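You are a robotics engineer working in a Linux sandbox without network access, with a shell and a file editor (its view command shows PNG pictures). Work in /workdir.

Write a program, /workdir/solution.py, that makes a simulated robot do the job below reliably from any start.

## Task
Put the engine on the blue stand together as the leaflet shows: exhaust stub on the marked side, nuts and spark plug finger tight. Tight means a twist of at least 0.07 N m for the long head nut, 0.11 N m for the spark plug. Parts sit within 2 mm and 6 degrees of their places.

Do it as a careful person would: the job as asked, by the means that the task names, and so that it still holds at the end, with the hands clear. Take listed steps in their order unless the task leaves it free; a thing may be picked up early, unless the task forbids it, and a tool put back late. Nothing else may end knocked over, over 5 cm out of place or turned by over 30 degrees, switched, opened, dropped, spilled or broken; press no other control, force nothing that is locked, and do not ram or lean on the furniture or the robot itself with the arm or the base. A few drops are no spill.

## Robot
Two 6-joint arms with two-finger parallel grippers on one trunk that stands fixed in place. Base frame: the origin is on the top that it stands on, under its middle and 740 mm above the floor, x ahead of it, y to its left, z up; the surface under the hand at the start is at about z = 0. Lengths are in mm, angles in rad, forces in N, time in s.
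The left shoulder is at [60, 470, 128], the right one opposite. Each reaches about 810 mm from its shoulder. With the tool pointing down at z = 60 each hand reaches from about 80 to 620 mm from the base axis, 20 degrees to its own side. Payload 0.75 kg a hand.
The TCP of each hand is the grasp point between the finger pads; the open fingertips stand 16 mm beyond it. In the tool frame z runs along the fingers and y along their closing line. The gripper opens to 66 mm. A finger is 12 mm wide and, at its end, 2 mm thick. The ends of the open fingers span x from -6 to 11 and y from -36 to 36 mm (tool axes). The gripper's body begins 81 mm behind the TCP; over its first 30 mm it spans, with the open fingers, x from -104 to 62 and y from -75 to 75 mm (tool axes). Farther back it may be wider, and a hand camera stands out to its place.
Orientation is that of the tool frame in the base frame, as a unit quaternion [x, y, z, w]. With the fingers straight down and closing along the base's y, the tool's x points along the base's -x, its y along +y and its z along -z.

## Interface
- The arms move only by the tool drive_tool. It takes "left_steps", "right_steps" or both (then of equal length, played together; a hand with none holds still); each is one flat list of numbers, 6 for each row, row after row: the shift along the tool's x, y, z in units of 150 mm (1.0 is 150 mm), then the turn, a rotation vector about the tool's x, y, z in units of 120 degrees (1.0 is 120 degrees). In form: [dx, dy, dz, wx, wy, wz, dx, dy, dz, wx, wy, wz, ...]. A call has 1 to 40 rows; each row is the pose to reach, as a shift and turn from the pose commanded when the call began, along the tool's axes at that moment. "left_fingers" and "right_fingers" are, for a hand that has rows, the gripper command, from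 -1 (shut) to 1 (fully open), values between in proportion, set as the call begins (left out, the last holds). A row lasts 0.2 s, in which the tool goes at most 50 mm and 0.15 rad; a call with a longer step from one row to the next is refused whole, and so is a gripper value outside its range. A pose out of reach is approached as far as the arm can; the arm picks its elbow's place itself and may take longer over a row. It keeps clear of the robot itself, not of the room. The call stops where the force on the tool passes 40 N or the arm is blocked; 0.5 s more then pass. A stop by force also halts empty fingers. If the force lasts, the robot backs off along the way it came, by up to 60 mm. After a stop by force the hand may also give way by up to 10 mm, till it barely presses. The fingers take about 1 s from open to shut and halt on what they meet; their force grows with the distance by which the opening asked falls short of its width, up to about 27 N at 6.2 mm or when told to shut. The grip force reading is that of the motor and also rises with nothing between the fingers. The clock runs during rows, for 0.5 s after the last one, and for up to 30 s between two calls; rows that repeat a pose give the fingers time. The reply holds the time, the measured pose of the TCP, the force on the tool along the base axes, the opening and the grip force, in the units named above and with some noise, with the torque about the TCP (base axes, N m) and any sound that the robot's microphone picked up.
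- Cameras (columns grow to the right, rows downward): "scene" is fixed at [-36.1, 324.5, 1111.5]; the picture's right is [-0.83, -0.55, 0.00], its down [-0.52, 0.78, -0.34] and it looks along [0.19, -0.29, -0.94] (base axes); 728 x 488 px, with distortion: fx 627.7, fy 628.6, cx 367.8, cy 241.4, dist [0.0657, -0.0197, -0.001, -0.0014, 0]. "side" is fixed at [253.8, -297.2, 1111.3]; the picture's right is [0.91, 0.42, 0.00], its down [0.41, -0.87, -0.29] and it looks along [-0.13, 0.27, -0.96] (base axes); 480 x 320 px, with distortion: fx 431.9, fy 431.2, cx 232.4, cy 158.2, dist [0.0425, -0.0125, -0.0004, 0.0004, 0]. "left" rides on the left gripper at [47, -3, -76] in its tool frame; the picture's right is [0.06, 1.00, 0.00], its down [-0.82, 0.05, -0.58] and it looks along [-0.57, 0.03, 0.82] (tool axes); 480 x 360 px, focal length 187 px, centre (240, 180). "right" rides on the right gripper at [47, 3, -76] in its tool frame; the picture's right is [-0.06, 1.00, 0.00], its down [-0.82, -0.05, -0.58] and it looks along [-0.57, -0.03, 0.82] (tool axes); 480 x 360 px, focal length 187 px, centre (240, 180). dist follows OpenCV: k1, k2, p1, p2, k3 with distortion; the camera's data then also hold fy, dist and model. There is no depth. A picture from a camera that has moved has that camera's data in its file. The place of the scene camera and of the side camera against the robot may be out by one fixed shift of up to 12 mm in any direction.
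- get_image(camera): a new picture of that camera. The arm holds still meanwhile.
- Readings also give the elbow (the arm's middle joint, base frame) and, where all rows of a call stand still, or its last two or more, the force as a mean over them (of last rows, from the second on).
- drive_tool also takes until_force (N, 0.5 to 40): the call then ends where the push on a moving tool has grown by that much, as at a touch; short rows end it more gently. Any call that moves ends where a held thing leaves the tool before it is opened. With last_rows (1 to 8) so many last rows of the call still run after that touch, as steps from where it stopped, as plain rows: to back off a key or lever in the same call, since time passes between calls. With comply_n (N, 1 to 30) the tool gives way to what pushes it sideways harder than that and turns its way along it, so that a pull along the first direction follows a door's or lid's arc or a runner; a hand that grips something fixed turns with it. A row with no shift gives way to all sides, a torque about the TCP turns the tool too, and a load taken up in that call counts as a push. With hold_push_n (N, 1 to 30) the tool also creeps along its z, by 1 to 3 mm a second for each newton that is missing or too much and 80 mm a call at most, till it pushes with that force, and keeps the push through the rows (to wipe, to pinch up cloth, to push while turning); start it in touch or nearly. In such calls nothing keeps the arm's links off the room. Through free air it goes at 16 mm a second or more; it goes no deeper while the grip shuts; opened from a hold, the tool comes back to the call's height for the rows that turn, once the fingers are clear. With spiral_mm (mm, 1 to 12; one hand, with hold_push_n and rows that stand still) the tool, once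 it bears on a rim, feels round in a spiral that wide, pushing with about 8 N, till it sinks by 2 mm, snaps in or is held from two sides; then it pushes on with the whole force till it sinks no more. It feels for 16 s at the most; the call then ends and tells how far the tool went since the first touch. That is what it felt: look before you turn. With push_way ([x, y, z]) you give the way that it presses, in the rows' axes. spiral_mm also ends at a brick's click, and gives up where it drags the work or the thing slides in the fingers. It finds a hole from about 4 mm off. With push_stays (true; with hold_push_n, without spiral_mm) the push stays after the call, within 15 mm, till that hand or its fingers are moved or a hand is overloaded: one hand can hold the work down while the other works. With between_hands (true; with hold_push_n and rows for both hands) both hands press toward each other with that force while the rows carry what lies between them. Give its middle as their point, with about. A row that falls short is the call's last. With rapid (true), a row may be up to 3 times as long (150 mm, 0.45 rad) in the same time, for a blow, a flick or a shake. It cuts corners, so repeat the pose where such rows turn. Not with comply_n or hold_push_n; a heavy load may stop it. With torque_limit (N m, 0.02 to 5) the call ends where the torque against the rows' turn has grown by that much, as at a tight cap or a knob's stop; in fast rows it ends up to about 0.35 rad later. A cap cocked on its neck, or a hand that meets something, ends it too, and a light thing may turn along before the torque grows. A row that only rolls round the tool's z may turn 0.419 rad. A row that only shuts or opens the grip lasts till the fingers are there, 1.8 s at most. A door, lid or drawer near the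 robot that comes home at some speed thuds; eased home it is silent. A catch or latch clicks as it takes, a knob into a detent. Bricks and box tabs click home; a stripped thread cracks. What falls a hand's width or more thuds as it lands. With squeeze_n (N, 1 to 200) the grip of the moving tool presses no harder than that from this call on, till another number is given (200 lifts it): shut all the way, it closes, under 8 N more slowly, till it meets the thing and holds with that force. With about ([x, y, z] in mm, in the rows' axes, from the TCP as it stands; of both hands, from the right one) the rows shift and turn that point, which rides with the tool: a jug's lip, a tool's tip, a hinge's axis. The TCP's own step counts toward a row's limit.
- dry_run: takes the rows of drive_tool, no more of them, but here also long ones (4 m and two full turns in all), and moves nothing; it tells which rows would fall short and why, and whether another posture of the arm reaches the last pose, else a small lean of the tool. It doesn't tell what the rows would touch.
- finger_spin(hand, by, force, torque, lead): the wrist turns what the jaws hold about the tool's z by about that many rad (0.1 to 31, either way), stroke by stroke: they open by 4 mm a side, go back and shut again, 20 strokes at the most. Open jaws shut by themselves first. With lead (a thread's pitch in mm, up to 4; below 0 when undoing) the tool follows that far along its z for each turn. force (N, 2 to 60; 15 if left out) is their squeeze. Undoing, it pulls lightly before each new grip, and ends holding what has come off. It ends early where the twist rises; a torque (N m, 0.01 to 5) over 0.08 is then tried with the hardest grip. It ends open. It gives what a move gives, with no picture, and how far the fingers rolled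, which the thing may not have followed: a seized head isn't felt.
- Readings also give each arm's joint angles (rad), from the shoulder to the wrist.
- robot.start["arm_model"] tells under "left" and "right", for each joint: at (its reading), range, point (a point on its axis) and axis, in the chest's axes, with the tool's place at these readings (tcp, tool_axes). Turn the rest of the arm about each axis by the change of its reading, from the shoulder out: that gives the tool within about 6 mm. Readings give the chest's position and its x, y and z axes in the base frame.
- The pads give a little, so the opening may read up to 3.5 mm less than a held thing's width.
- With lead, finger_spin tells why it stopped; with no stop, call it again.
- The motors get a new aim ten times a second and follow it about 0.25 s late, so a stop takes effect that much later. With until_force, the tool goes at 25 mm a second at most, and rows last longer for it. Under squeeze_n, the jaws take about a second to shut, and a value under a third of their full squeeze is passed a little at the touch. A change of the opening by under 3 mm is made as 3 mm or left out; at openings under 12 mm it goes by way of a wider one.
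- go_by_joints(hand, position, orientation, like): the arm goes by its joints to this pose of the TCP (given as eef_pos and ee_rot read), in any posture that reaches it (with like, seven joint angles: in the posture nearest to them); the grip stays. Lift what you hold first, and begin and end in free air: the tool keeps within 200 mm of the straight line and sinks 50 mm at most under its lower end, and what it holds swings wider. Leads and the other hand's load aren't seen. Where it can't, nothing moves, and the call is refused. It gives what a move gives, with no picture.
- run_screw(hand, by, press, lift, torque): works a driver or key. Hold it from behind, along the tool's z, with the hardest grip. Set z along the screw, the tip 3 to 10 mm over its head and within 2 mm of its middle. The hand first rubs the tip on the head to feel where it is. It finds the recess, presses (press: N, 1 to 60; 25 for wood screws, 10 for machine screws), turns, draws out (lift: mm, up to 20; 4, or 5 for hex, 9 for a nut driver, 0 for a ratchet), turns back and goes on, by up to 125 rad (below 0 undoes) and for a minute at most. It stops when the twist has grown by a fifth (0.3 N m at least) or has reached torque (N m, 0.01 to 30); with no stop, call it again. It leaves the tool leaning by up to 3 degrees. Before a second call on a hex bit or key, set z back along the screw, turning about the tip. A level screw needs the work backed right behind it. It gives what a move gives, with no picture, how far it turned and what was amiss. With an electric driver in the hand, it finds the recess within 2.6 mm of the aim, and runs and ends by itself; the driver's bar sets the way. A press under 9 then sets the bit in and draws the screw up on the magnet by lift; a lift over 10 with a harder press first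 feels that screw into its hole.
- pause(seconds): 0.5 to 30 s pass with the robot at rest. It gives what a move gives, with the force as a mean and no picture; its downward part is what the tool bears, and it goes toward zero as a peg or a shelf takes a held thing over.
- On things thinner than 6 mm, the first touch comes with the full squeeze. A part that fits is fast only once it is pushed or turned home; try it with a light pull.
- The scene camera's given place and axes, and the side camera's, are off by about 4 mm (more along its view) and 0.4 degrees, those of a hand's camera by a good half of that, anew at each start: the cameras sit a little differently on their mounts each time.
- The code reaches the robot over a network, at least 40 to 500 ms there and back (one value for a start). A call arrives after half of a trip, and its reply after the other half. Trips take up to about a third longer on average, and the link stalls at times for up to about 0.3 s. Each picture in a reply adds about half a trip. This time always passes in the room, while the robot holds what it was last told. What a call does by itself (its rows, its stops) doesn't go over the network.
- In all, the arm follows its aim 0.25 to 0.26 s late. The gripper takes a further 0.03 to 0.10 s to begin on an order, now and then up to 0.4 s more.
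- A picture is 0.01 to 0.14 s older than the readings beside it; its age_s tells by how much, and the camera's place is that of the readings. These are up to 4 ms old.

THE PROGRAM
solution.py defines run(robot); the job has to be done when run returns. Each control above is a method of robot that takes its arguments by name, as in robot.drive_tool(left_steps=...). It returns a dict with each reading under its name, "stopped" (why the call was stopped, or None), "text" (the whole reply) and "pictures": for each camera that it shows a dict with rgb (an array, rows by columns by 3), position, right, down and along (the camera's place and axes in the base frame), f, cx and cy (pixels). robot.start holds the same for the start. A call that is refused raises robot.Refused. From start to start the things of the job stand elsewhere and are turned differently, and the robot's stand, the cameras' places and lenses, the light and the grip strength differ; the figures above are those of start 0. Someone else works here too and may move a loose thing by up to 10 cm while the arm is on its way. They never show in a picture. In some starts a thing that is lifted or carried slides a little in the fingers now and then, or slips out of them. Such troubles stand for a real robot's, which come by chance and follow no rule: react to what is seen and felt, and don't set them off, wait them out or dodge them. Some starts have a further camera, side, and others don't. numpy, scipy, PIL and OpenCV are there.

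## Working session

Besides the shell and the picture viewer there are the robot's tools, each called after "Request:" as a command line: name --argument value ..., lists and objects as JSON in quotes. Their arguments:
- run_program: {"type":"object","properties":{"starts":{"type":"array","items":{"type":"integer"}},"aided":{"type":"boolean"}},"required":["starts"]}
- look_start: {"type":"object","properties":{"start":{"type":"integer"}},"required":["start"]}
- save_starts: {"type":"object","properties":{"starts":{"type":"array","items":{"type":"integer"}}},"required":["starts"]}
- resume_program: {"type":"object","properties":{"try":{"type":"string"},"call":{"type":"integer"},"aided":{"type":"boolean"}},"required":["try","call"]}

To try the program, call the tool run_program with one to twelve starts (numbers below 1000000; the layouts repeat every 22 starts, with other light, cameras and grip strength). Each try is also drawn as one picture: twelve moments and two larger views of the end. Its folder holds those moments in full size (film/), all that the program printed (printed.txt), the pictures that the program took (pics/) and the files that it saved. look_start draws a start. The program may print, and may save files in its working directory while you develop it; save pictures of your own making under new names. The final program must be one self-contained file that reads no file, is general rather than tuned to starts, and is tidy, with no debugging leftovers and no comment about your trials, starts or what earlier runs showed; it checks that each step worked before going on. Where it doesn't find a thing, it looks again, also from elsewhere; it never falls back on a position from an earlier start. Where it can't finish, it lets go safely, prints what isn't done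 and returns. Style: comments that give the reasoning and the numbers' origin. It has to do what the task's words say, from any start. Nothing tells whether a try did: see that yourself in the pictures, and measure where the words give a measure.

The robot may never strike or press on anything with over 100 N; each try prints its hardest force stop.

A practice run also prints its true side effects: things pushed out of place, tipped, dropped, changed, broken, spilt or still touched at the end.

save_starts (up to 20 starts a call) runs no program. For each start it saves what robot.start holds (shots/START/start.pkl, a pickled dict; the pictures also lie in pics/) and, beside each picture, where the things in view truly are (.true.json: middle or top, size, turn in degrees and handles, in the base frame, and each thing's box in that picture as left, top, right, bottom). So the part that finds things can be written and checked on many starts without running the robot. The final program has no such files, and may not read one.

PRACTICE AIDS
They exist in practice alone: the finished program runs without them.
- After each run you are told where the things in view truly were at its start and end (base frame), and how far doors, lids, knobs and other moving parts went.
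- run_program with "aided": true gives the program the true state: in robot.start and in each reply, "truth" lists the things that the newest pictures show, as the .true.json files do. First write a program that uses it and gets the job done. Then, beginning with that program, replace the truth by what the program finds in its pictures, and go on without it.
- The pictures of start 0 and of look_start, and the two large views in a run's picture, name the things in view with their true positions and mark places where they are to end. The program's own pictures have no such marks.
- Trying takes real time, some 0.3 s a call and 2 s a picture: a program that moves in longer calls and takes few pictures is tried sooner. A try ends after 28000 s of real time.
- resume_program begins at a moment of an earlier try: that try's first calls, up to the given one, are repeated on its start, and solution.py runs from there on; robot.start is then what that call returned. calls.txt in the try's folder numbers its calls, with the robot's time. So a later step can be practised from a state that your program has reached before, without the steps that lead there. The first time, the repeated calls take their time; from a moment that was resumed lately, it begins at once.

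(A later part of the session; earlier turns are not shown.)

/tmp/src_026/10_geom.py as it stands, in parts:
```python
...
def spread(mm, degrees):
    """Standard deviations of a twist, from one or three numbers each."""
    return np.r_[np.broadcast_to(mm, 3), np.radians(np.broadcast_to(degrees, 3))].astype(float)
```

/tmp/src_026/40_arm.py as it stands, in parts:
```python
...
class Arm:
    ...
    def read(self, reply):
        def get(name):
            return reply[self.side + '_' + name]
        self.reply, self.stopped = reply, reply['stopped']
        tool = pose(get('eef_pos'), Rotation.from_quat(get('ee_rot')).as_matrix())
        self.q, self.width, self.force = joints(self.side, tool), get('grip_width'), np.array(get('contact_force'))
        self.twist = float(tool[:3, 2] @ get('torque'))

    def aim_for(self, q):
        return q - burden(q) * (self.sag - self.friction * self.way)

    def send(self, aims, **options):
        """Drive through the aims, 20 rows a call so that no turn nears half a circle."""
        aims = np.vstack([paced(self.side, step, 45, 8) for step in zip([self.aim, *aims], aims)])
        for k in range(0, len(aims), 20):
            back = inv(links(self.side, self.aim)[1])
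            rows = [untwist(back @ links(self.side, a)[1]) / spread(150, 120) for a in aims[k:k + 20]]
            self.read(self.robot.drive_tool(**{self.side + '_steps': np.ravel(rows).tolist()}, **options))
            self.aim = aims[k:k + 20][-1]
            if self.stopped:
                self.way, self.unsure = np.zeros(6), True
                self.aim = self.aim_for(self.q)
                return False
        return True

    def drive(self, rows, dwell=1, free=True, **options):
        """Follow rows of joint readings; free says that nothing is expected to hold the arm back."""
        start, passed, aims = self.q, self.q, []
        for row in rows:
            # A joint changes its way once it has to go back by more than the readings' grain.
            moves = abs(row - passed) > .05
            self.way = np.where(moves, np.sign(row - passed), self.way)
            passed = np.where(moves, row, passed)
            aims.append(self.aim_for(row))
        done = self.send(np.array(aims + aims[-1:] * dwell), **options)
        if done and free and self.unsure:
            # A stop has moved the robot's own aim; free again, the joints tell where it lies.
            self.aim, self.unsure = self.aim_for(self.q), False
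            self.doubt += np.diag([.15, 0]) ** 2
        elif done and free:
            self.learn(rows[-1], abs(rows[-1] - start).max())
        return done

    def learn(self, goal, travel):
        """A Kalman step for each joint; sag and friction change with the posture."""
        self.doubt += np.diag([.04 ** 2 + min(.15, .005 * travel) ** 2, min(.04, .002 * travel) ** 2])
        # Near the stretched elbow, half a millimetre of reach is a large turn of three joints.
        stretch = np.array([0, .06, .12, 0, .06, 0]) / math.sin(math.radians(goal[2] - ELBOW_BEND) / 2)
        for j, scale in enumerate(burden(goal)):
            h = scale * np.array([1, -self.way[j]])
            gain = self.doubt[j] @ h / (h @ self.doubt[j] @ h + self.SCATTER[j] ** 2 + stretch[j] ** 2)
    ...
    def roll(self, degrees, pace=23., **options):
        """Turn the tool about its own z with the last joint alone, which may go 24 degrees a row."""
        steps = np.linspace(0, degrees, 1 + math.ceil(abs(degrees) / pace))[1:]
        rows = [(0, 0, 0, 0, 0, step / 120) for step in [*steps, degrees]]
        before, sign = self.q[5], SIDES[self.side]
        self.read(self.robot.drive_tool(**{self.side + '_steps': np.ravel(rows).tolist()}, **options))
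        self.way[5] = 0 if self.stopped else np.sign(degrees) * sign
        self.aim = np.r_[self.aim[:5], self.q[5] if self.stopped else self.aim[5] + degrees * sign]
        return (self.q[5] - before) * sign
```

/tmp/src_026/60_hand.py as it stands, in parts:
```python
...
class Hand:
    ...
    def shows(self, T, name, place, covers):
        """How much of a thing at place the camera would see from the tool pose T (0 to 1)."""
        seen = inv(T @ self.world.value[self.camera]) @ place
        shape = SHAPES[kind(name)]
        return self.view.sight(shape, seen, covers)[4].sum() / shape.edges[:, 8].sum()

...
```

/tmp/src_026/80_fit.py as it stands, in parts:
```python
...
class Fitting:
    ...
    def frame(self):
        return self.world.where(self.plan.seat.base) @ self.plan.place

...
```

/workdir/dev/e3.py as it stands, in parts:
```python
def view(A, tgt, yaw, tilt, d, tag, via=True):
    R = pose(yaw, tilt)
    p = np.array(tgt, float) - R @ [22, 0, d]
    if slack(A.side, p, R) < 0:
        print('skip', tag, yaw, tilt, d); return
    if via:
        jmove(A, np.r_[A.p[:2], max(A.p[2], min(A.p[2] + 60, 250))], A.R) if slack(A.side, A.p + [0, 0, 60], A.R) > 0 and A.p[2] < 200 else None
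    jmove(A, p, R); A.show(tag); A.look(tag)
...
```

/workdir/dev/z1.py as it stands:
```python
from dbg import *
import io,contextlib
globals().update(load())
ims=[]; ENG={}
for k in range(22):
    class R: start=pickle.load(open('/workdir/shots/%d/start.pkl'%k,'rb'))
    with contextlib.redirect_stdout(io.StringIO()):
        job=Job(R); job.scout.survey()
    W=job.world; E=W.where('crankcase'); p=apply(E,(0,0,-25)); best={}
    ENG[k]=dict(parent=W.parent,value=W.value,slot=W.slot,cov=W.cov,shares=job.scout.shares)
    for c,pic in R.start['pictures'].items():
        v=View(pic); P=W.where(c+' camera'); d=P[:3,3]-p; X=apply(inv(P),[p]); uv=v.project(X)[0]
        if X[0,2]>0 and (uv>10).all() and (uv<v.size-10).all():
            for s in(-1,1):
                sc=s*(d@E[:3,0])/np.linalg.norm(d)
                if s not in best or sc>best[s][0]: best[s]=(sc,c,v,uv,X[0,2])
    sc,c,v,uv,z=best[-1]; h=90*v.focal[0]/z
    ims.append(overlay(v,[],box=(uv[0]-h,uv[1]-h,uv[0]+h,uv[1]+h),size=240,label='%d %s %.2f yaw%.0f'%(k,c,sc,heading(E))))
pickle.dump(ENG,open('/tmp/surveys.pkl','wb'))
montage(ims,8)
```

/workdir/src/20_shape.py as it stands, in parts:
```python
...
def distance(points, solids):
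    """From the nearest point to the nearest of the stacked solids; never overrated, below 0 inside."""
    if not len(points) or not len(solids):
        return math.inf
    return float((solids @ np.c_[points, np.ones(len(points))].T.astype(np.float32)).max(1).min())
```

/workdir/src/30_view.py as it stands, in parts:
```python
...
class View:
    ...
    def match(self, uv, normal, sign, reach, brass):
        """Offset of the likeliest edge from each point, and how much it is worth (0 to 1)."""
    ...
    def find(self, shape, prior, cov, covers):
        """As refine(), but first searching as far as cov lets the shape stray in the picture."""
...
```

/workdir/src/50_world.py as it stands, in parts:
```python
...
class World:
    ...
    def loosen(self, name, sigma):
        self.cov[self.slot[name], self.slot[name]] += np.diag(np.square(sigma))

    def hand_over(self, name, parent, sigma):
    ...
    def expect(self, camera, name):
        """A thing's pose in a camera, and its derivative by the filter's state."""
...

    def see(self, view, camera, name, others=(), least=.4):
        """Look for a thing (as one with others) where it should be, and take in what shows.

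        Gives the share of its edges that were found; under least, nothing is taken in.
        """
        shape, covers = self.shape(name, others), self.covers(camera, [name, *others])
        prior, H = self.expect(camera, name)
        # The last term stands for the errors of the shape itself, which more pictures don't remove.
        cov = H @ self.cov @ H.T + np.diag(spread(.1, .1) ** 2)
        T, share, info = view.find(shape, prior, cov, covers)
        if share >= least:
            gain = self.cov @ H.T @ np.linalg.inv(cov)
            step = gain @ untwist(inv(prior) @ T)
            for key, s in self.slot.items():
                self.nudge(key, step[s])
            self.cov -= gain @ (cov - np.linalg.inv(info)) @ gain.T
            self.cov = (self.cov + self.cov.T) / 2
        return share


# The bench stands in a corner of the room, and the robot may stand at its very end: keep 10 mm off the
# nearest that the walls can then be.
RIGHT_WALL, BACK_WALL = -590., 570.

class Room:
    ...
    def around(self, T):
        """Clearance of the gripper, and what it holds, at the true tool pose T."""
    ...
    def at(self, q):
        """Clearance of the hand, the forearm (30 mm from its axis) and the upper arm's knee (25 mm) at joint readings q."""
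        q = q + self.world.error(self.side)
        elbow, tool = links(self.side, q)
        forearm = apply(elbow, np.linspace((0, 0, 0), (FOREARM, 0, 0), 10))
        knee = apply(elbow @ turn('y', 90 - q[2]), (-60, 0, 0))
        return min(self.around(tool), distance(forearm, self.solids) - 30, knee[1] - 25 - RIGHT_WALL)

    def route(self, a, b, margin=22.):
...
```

View /workdir/v/a.png

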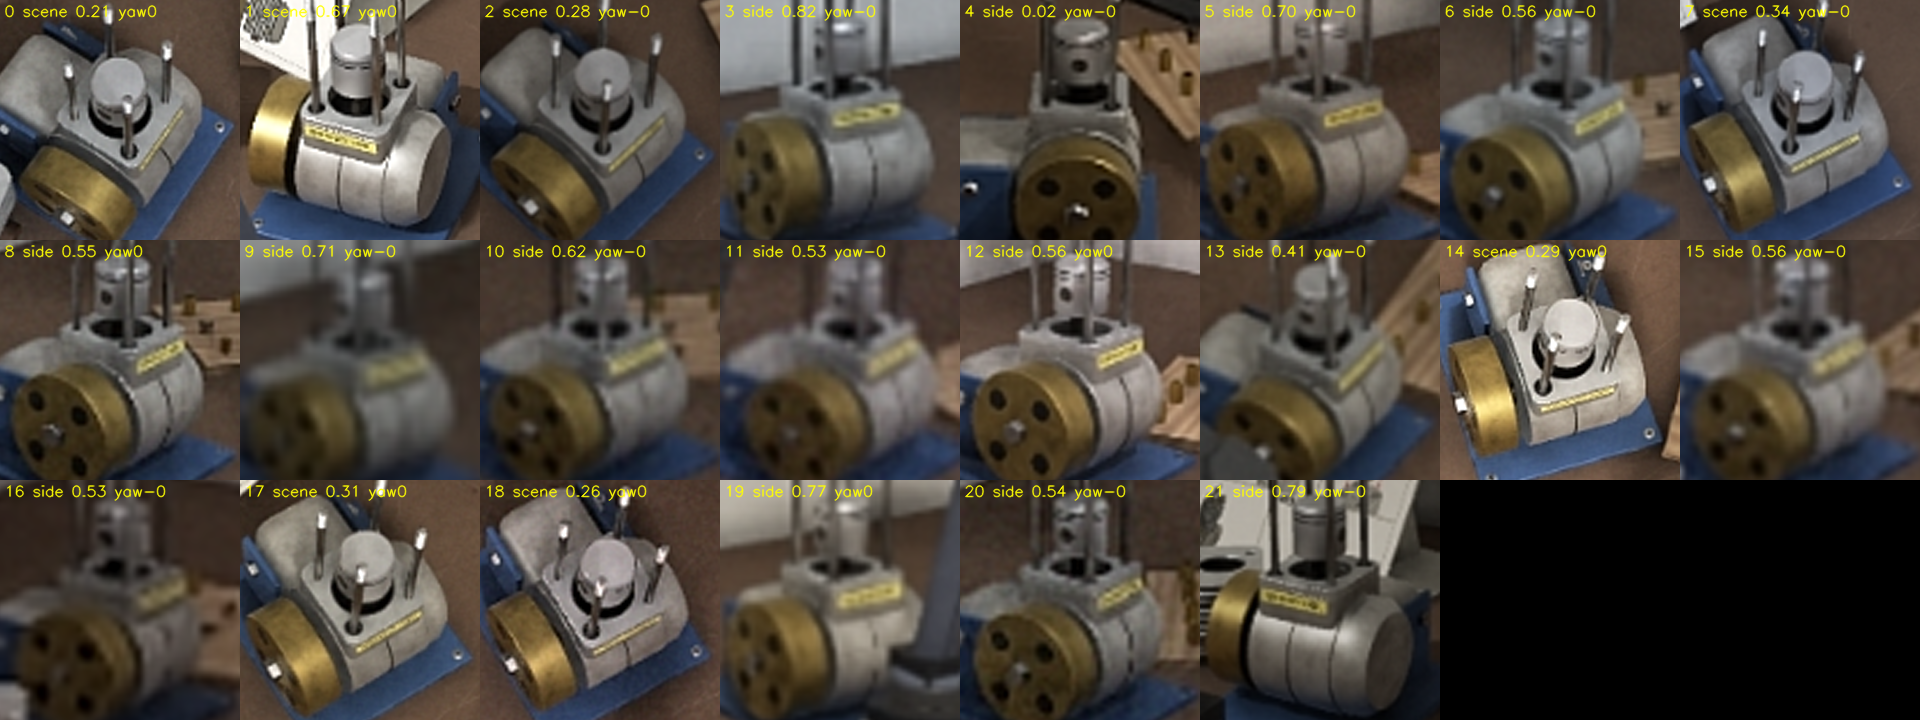

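```bash
cat /tmp/bash_jobs.1000/1d51ab5e3ffb/stderr; ps aux --sort=-%cpu | head -5
```

```text
real	16m16.584s
user	16m17.857s
sys	0m0.652s
USER       PID %CPU %MEM    VSZ   RSS TTY      STAT START   TIME COMMAND
root      5123  0.5  0.0      0     0 ?        I    12:42   0:29 [kdamond.0]
root         1  0.3  0.3  67696 15880 ?        S<Ll 07:43   1:27 /process_api --firecracker-init --addr 0.0.0.0:2024 --max-ws-buffer-size 32768 --block-local-connections --log-vsock-port 5002 --control-vsock-port 5001 --listen-vsock-port 2024 --tcp-readiness-only --auth-required
root      6440  0.3  0.0      0     0 ?        I    14:14   0:00 [kworker/1:0-events]
```

```bash
cd /workdir; cp /tmp/surveys.pkl dev/surveys.pkl; for s in 3 4; do grep -h "== mark\|^calls" runs/026_start$s/printed.txt | cut -c1-110; done | head -60; nproc
```

```text
== mark calibrate left call 0 t 0 real 271 cpu 47 12:54:28
== mark calibrate right call 6 t 43.9 real 323 cpu 51 12:55:20
== mark fit dowel 0 call 18 t 72.1 real 366 cpu 55 12:56:02
== mark fit dowel 1 call 49 t 125.1 real 467 cpu 68 12:57:44
== mark fit base gasket 2 call 83 t 182.8 real 566 cpu 83 12:59:23
== mark fit cylinder 3 call 115 t 236.8 real 685 cpu 98 13:01:22
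== mark fit head gasket 4 call 144 t 285.4 real 768 cpu 115 13:02:44
== mark fit head 5 call 170 t 328.0 real 847 cpu 128 13:04:04
== mark fit washer 6 call 196 t 374.5 real 923 cpu 146 13:05:19
== mark fit washer 7 call 226 t 422.4 real 1011 cpu 156 13:06:47
== mark fit washer 8 call 254 t 469.2 real 1081 cpu 167 13:07:58
== mark fit washer 9 call 278 t 503.4 real 1157 cpu 175 13:09:14
== mark fit nut 10 call 306 t 545.2 real 1273 cpu 184 13:11:10
== mark fit nut 11 call 333 t 589.0 real 1339 cpu 193 13:12:16
== mark fit nut 12 call 358 t 627.9 real 1398 cpu 203 13:13:15
== mark fit nut 13 call 385 t 669.1 real 1457 cpu 210 13:14:14
== mark screw nut 10 call 410 t 706.1 real 1507 cpu 217 13:15:04
== mark screw nut 11 call 482 t 826.6 real 1685 cpu 226 13:18:02
== mark screw nut 12 call 552 t 934.3 real 1848 cpu 233 13:20:45
== mark screw nut 13 call 621 t 1043.6 real 1993 cpu 240 13:23:10
== mark fit plug 14 call 699 t 1168.3 real 2202 cpu 249 13:26:39
== mark screw plug 14 call 726 t 1209.7 real 2270 cpu 257 13:27:46
calls 789 robot s 1311.1 real s 2471 cpu 267 rss 223
== mark calibrate left call 0 t 0 real 177 cpu 30 12:53:09
== mark calibrate right call 6 t 42.5 real 237 cpu 33 12:54:09
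== mark fit dowel 0 call 16 t 69.7 real 296 cpu 39 12:55:08
== mark fit dowel 1 call 46 t 127.9 real 402 cpu 48 12:56:54
== mark fit base gasket 2 call 77 t 183.4 real 500 cpu 57 12:58:32
== mark fit cylinder 3 call 109 t 242.1 real 614 cpu 70 13:00:26
== mark fit head gasket 4 call 139 t 305.4 real 718 cpu 88 13:02:10
== mark fit head 5 call 165 t 351.9 real 785 cpu 100 13:03:17
== mark fit washer 6 call 193 t 414.5 real 883 cpu 121 13:04:55
== mark fit washer 7 call 224 t 469.5 real 992 cpu 131 13:06:44
== mark fit washer 8 call 248 t 513.2 real 1055 cpu 140 13:07:47
== mark fit washer 9 call 273 t 555.9 real 1150 cpu 148 13:09:22
== mark fit nut 10 call 297 t 594.2 real 1210 cpu 155 13:10:22
== mark fit nut 11 call 325 t 651.0 real 1281 cpu 166 13:11:33
== mark fit nut 12 call 349 t 696.1 real 1347 cpu 175 13:12:39
== mark fit nut 13 call 375 t 745.5 real 1414 cpu 183 13:13:46
== mark screw nut 10 call 398 t 782.1 real 1460 cpu 189 13:14:32
== mark screw nut 11 call 471 t 916.2 real 1645 cpu 198 13:17:37
== mark screw nut 12 call 549 t 1070.6 real 1861 cpu 206 13:21:13
== mark screw nut 13 call 619 t 1197.6 real 2025 cpu 212 13:23:57
== mark fit plug 14 call 693 t 1334.8 real 2248 cpu 221 13:27:40
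== mark screw plug 14 call 721 t 1384.6 real 2319 cpu 228 13:28:51
calls 781 robot s 1500.6 real s 2553 cpu 238 rss 222
2
```

```bash
cd /workdir; awk '/== mark screw nut 10/,/== mark screw nut 11/' runs/026_start3/printed.txt | cut -c1-170 | head -120
```

```text
== mark screw nut 10 call 410 t 706.1 real 1507 cpu 217 13:15:04
stance left 0 -170 170
   #411 t711 r n17 by [ 140.5 -446.8   63.4] miss [-0.6  3.5  0. ] dq [ 0.94  0.08 -0.08 -0.45  0.26  0.92] F [2.2 0.4 1.5]
   #413 see s crankcase 0.62 moved [ 0.01  0.    0.02 -0.   -0.01 -0.  ]
   #413 see s board+ 0.70 moved [-1.05 -0.9  -0.13 -0.    0.01 -0.29]
   #413 see s rest 0.95 moved [-0.01 -0.11 -0.04 -0.01 -0.   -0.01]
   #413 see s leaflet 0.70 moved [-0.   -0.   -0.02 -0.02 -0.01 -0.  ]
   #413 see s crankcase 0.37 moved [0. 0. 0. 0. 0. 0.]
   #413 see s board+ 0.72 moved [ 0.04  0.01 -0.03  0.   -0.01 -0.01]
   #413 see s rest 0.75 moved [ 0.01 -0.22  0.04  0.01 -0.    0.02]
   #413 see s leaflet 0.41 moved [0. 0. 0. 0. 0. 0.]
   #414 t713 l fingers 20.0 -> 20.1 force 0.0 moved [-2.7  1.4 -0.7]
   #415 t717 l n15 by [ -68.47 -414.04  -50.5 ] miss [ 0.77  0.44 -0.  ] dq [-0.3  -0.21  0.34  0.43 -0.3  -0.04] F [-2.4  5.3 -3.4]
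   #416 see l crankcase 0.84 moved [-0.18 -0.5   0.17 -0.09  0.02 -0.03]
   #416 see l cylinder 0.00 moved [0. 0. 0. 0. 0. 0.]
   #416 see l head 0.66 moved [-0.59 -0.42  0.32 -0.03  0.01 -0.14]
   #416 see l nut 6 0.69 moved [ 0.06  0.1  -0.81 -0.08 -0.03  0.16]
   #418 t720 l n4 by [ -2.3    1.49 -13.46] miss [ 1.    0.31 -0.04] dq [-0.29 -0.18  0.29  0.36 -0.33 -0.12] F [ 1.9 -5.3  1.8]
   #419 see l crankcase 0.75 moved [-0.14  0.37 -0.09  0.07  0.03  0.01]
   #419 see l cylinder 0.00 moved [0. 0. 0. 0. 0. 0.]
   #419 see l head 0.67 moved [ 0.28 -0.33 -0.07 -0.02 -0.02 -0.08]
   #419 see l nut 6 0.75 moved [-0.02  0.05 -0.21  0.08  0.03 -0.14]
   #420 t722 l n6 by [ -1.36  -0.43 -22.67] miss [-0.24  0.33 -0.53] dq [-0.09 -0.01  0.13  0.22  0.01 -0.04] F [ 2.5 -5.1  2.8]
   #421 see l crankcase 0.82 moved [ 0.13  0.17 -0.01  0.03 -0.02  0.02]
   #421 see l cylinder 0.00 moved [0. 0. 0. 0. 0. 0.]
   #421 see l head 0.65 moved [-0.03 -0.01 -0.05 -0.    0.   -0.08]
   #421 see l nut 6 0.75 moved [-0.02  0.02 -0.3   0.14 -0.02  0.09]
   centre [ 0.24 -0.58 -0.29] askew -0.3 height 4.95
   #422 t724 l fingers 0.0 -> 10.2 force 27.9 moved [ 0.5  0.1 -0.3]
   stroke 329 twist -0.07 width 10.2 False
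   #424 t729 l fingers 20.0 -> 20.1 force 0.0 moved [ 0.  -0.1  0.1]
   #426 see l crankcase 0.79 moved [ 0.02 -0.18  0.08 -0.04 -0.01 -0.01]
   #426 see l cylinder 0.00 moved [0. 0. 0. 0. 0. 0.]
   #426 see l head 0.70 moved [-0.25 -0.25 -0.29 -0.05  0.04 -0.1 ]
   #426 see l nut 6 0.80 moved [ 0.01 -0.02  0.   -0.05 -0.07  0.11]
   centre [ 0.19 -0.04  0.34] askew -0.8 height 4.03
   #427 t734 l fingers 0.0 -> 10.2 force 28.2 moved [ 0.  -0.1  0.1]
   stroke 300 twist -0.02 width 10.2 False
   #429 t739 l fingers 20.0 -> 20.1 force 0.0 moved [ 0.7 -0.8 -0.1]
   #431 see l crankcase 0.76 moved [ 0.02 -0.17  0.08 -0.04 -0.01 -0.01]
   #431 see l cylinder 0.00 moved [0. 0. 0. 0. 0. 0.]
   #431 see l head 0.71 moved [-0.17  0.   -0.07 -0.01  0.02 -0.04]
   #431 see l nut 6 0.79 moved [-0.04  0.01  0.09 -0.11 -0.03  0.69]
   centre [-0.18  1.    0.66] askew -1.3 height 3.27
   #432 t744 l fingers 0.0 -> 10.2 force 28.1 moved [-0.9  0.4  0. ]
   stroke 301 twist -0.08 width 10.2 False
   #434 t749 l fingers 20.0 -> 20.1 force 0.1 moved [0.  0.  0.1]
   #436 see l crankcase 0.76 moved [ 0.03 -0.14  0.07 -0.04 -0.01 -0.01]
   #436 see l cylinder 0.00 moved [0. 0. 0. 0. 0. 0.]
   #436 see l head 0.71 moved [-0.03 -0.08 -0.07 -0.02  0.01 -0.01]
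   #436 see l nut 6 0.76 moved [-0.03  0.01 -0.04 -0.07 -0.04 -0.11]
   centre [0.49 1.22 1.24] askew -0.3 height 2.41
   #437 t753 l fingers 0.0 -> 10.2 force 28.2 moved [-1.3 -0.3  0.1]
   stroke 301 twist -0.05 width 10.2 False
   #439 t758 l fingers 20.0 -> 20.1 force 0.1 moved [ 0.1 -0.3  0. ]
   #441 see l crankcase 0.72 moved [ 0.02 -0.15  0.07 -0.03 -0.01 -0.  ]
   #441 see l cylinder 0.00 moved [0. 0. 0. 0. 0. 0.]
   #441 see l head 0.73 moved [-0.06 -0.06 -0.06 -0.02  0.01 -0.02]
   #441 see l nut 6 0.78 moved [0.02 0.03 0.05 0.1  0.03 0.83]
   centre [0.29 0.43 2.82] askew -1.3 height 1.63
   #442 t763 l n1 by [-0.49  0.15 -2.82] miss [ 0.29 -0.15 -0.38] dq [ 0.07  0.05 -0.01 -0.22 -0.04 -0.02] F [ 1.9 -5.9  1.9]
   #443 see l crankcase 0.82 moved [ 0.02 -0.14  0.07 -0.03 -0.01 -0.  ]
   #443 see l cylinder 0.00 moved [0. 0. 0. 0. 0. 0.]
   #443 see l head 0.70 moved [-0.09  0.05 -0.05  0.    0.01 -0.02]
   #443 see l nut 6 0.82 moved [-0.    0.01 -0.03  0.11  0.05  0.22]
   centre [-0.    0.3  -0.34] askew -0.2 height 1.61
   #444 t764 l fingers 0.0 -> 10.2 force 28.0 moved [-0.2  0.1  0. ]
   stroke 301 twist -0.09 width 10.2 False
   #446 t769 l fingers 20.0 -> 20.1 force 0.1 moved [-0.  -0.1  0.1]
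   #448 see l crankcase 0.78 moved [ 0.01 -0.08  0.04 -0.02 -0.   -0.  ]
   #448 see l cylinder 0.00 moved [0. 0. 0. 0. 0. 0.]
   #448 see l head 0.71 moved [ 0.02 -0.03 -0.18 -0.01  0.01 -0.01]
   #448 see l nut 6 0.79 moved [-0.   -0.01 -0.01  0.15 -0.15  0.2 ]
   centre [0.25 0.36 0.19] askew -0.7 height 0.79
   #449 t774 l fingers 0.0 -> 10.2 force 27.4 moved [-0.3  0.1  0.1]
   stroke 300 twist -0.02 width 10.2 False
   #451 t782 l fingers 20.0 -> 20.1 force 0.0 moved [-0.  -0.1 -0. ]
   #453 see l crankcase 0.78 moved [ 0.01 -0.05  0.02 -0.01 -0.   -0.  ]
   #453 see l cylinder 0.00 moved [0. 0. 0. 0. 0. 0.]
   #453 see l head 0.70 moved [-0.07  0.03 -0.06 -0.    0.01  0.  ]
   #453 see l nut 6 0.75 moved [ 0.05 -0.02 -0.02 -0.02  0.11 -0.78]
   centre [-0.67  1.28  0.22] askew 0.2 height -0.07
   #454 t787 l fingers 0.0 -> 10.2 force 27.9 moved [-0.8  0.8  0.3]
   stroke 300 twist -0.05 width 10.2 False
   #456 t795 l fingers 20.0 -> 20.1 force 0.1 moved [ 0.3 -0.5  0. ]
   #458 see l crankcase 0.74 moved [ 0.02  0.06 -0.03  0.01 -0.    0.01]
   #458 see l cylinder 0.00 moved [0. 0. 0. 0. 0. 0.]
   #458 see l head 0.69 moved [-0.01 -0.29  0.1  -0.05 -0.    0.01]
   #458 see l nut 6 0.72 moved [ 0.02 -0.04 -0.04  0.1   0.02  0.96]
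   centre [-1.01  1.44  2.21] askew -1.5 height -0.94
   #459 t800 l n1 by [-0.72  1.65 -2.17] miss [ 0.42 -0.85 -0.03] dq [ 0.03  0.48 -0.73 -0.09  0.55  0.04] F [ 2.8 -5.4  1.1]
   #460 see l crankcase 0.78 moved [ 0.01  0.06 -0.03  0.01  0.    0.  ]
   #460 see l cylinder 0.00 moved [0. 0. 0. 0. 0. 0.]
   #460 see l head 0.68 moved [-0.04  0.3  -0.03  0.04  0.    0.02]
   #460 see l nut 6 0.76 moved [-0.04  0.04  0.03 -0.06 -0.09  0.36]
   centre [-0.73  0.38 -0.08] askew -0.2 height -0.93
   #461 t802 l fingers 0.0 -> 10.2 force 28.4 moved [-0.3  0.1  0.1]
   #462 drive_tool: {'torque_limit': 0.11000000000000001} stopped in row 7 (left hand): the torque grew by the amount asked; the commanded pose is now the measured one | 
   stroke 60 twist 0.10 width 10.2 True
   #463 t806 l fingers 20.0 -> 20.1 force 0.0 moved [ 0.2  0.  -0.1]
   #464 see l crankcase 0.91 moved [ 0.03  0.62 -0.16  0.12  0.01  0.01]
   #464 see l cylinder 0.00 moved [0. 0. 0. 0. 0. 0.]
   #464 see l head 0.64 moved [ 0.19 -0.28 -0.31 -0.02  0.02 -0.09]
   #464 see l nut 6 0.82 moved [-0.1   0.05  0.23 -0.26 -0.1   0.37]
   #466 see l crankcase 0.81 moved [ 0.01 -0.2   0.09 -0.04 -0.01 -0.  ]
   #466 see l cylinder 0.00 moved [0. 0. 0. 0. 0. 0.]
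   #466 see l head 0.70 moved [-0.33 -0.07 -0.04 -0.02  0.04 -0.08]
   #466 see l nut 6 0.75 moved [ 0.02  0.01 -0.11 -0.03 -0.03  1.31]
   centre [-4.46 -0.07 -0.35] askew -1.2 height -0.97
   #467 t811 l n2 by [1.83 4.   0.24] miss [ 0.17  1.4  -1.14] dq [-0.1  -0.01  0.25  0.03  0.15  0.2 ] F [ 2.4 -4.5  1.9]
   #468 see l crankcase 0.82 moved [ 0.12 -0.01  0.03 -0.   -0.03  0.01]
   #468 see l cylinder 0.00 moved [0. 0. 0. 0. 0. 0.]
   #468 see l head 0.68 moved [ 0.06 -0.06 -0.2  -0.01  0.01 -0.03]
   #468 see l nut 6 0.81 moved [-0.   -0.01 -0.01  0.06 -0.08  0.23]
   centre [ 1.47 -0.55 -1.06] askew 0.5 height -0.95
   #474 t817 l fingers 0.0 -> 10.2 force 27.7 moved [ 0.1 -0.3  0. ]
   tighten idle 0.018 [0.04 0.08 0.15 0.14 0.21] 10.2
   #480 t823 l fingers 20.0 -> 20.4 force 0.0 moved [-0.6  0.7 -0.1]
   #481 see l crankcase 0.00 moved [0. 0. 0. 0. 0. 0.]
   #481 see l cylinder 0.00 moved [0. 0. 0. 0. 0. 0.]
```

```bash
cd /workdir; python3 - <<'EOF'
import re
def sub(f,a,b,n=1):
    s=open(f).read(); assert s.count(a)>=1,(f,a); assert n!=1 or s.count(a)==1,(f,a,s.count(a)); open(f,'w').write(s.replace(a,b))
# geometry
s=open('src/10_geom.py').read()
s+='''

def scatter(sigma, frame):
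    """A spread that holds in the given frame, as the columns of its twists in the frame's parent."""
    R, A = frame[:3, :3], np.zeros((6, 6))
    A[:3, :3], A[3:, 3:], A[:3, 3:] = R, R, np.cross(frame[:3, 3], R.T).T
    return A * sigma
'''
open('src/10_geom.py','w').write(s)
f='src/50_world.py'
sub(f,'''        self.cov[self.slot[name], self.slot[name]] += np.diag(np.square(sigma))
''','''        ways = sigma if np.ndim(sigma) == 2 else np.diag(sigma)
        self.cov[self.slot[name], self.slot[name]] += ways @ ways.T
''')
sub(f,'''    def see(self, view, camera, name, others=(), least=.4):
        """Look for a thing (as one with others) where it should be, and take in what shows.

        Gives the share of its edges that were found; under least, nothing is taken in.
        """
        shape, covers = self.shape(name, others), self.covers(camera, [name, *others])
        prior, H = self.expect(camera, name)
        # The last term stands for the errors of the shape itself, which more pictures don't remove.
        cov = H @ self.cov @ H.T + np.diag(spread(.1, .1) ** 2)
        T, share, info = view.find(shape, prior, cov, covers)
        if share >= least:
''','''    def see(self, view, camera, name, others=(), least=.4, jump=None):
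        """Look for a thing (as one with others) where it should be, and take in what shows.

        Gives the share of its edges that were found; under least, nothing is taken in.
        jump is the spread of a larger move that the thing may have made.
        """
        shape, covers = self.shape(name, others), self.covers(camera, [name, *others])
        prior, H = self.expect(camera, name)

        def fit():
            # The last term stands for the errors of the shape itself, which more pictures don't remove.
            cov = H @ self.cov @ H.T + np.diag(spread(.1, .1) ** 2)
            return (*view.find(shape, prior, cov, covers), cov)

        T, share, info, cov = fit()
        if jump is not None and share < .55:
            before = self.cov.copy()
            self.loosen(name, jump)
            # Mere freedom gains up to 0.1 on other things' edges; a true jump gains 0.2 or more.
            if (wide := fit())[1] > max(least + .05, share + .15):
                T, share, info, cov = wide
            else:
                self.cov = before
        if share >= least:
''')
sub(f,'''# The bench stands in a corner of the room, and the robot may stand at its very end: keep 10 mm off the
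# nearest that the walls can then be.
RIGHT_WALL, BACK_WALL = -590., 570.''','''# The bench stands in a corner of the room, and the robot may stand at its very end: keep 10 mm off the
# nearest that the walls can then be.
RIGHT_WALL, BACK_WALL = -578., 570.''')
sub(f,'''        """Clearance of the hand, the forearm (30 mm from its axis) and the upper arm's knee (25 mm) at joint readings q."""''',
'''        """Clearance of the hand, the forearm (30 mm from its axis) and the upper arm's knee at joint readings q."""''')
sub(f,'''        return min(self.around(tool), distance(forearm, self.solids) - 30, knee[1] - 25 - RIGHT_WALL)
''','''        # The knee is 70 mm wide and stands out by 15 mm. The wall's place has its margin already.
        corner = knee[1] - 35 * abs(math.cos(math.radians(q[0]))) - 15 * abs(math.sin(math.radians(q[0])))
        return min(self.around(tool), distance(forearm, self.solids) - 30, 3 * (corner - RIGHT_WALL))
''')
f='src/40_arm.py'
sub(f,'''            if self.stopped:
                self.way, self.unsure = np.zeros(6), True
                self.aim = self.aim_for(self.q)
                return False
        return True
''','''            if self.stopped:
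                self.halt()
                return False
        return True

    def halt(self):
        """A stop moves the robot's own aim to about where the arm is."""
        self.way, self.unsure = np.zeros(6), True
        self.aim = self.aim_for(self.q)
''')
sub(f,'''        if done and free and self.unsure:
            # A stop has moved the robot's own aim; free again, the joints tell where it lies.
            self.aim, self.unsure = self.aim_for(self.q), False
            self.doubt += np.diag([.15, 0]) ** 2
        elif done and free:
            self.learn(rows[-1], abs(rows[-1] - start).max())
        return done
''','''        if done and free:
            travel, miss = abs(rows[-1] - start).max(), abs(rows[-1] - self.q).max()
            if self.unsure or miss > 2.5 and travel > 15:
                # In free air the joints tell where the robot's own aim lies.
                self.aim, self.unsure = self.aim_for(self.q), False
                self.doubt += np.diag([.15, 0]) ** 2
            elif miss < 1.2 or travel > 15:
                # A larger miss on a short way means that the hand has met something.
                self.learn(rows[-1], travel)
        return done
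''')
sub(f,'''        self.way[5] = 0 if self.stopped else np.sign(degrees) * sign
        self.aim = np.r_[self.aim[:5], self.q[5] if self.stopped else self.aim[5] + degrees * sign]
        return''','''        self.way[5], self.aim = np.sign(degrees) * sign, self.aim + np.eye(6)[5] * degrees * sign
        if self.stopped:
            self.halt()
        return''')
EOF
cd dev; cat > y10.py <<'EOF'
# miss statistics of free drives in run 026
import re,glob,numpy as np
for f in sorted(glob.glob('/workdir/runs/026_start[234]/printed.txt')):
    rows=[]
    for l in open(f):
        m=re.match(r'\s+#(\d+) t\d+ (.) n(\d+) by \[(.*?)\] miss \[(.*?)\] dq \[(.*?)\]',l)
        if m: rows.append((int(m[1]),int(m[3]),np.linalg.norm(np.fromstring(m[4],sep=' ')),np.linalg.norm(np.fromstring(m[5],sep=' ')),abs(np.fromstring(m[6],sep=' ')).max()))
    r=np.array(rows); far=r[:,2]>60
    print(f,'far',np.percentile(r[far,4],[50,90,99]),'near',np.percentile(r[~far,4],[50,75,90,99]))
EOF
python3 y10.py
```

```text
/workdir/runs/026_start2/printed.txt far [0.53  1.172 4.2  ] near [0.44   0.61   0.762  4.3208]
/workdir/runs/026_start3/printed.txt far [0.51   1.041  2.2744] near [0.38   0.55   0.73   1.4978]
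/workdir/runs/026_start4/printed.txt far [0.51   0.942  2.0216] near [0.385  0.5375 0.725  1.007 ]
```

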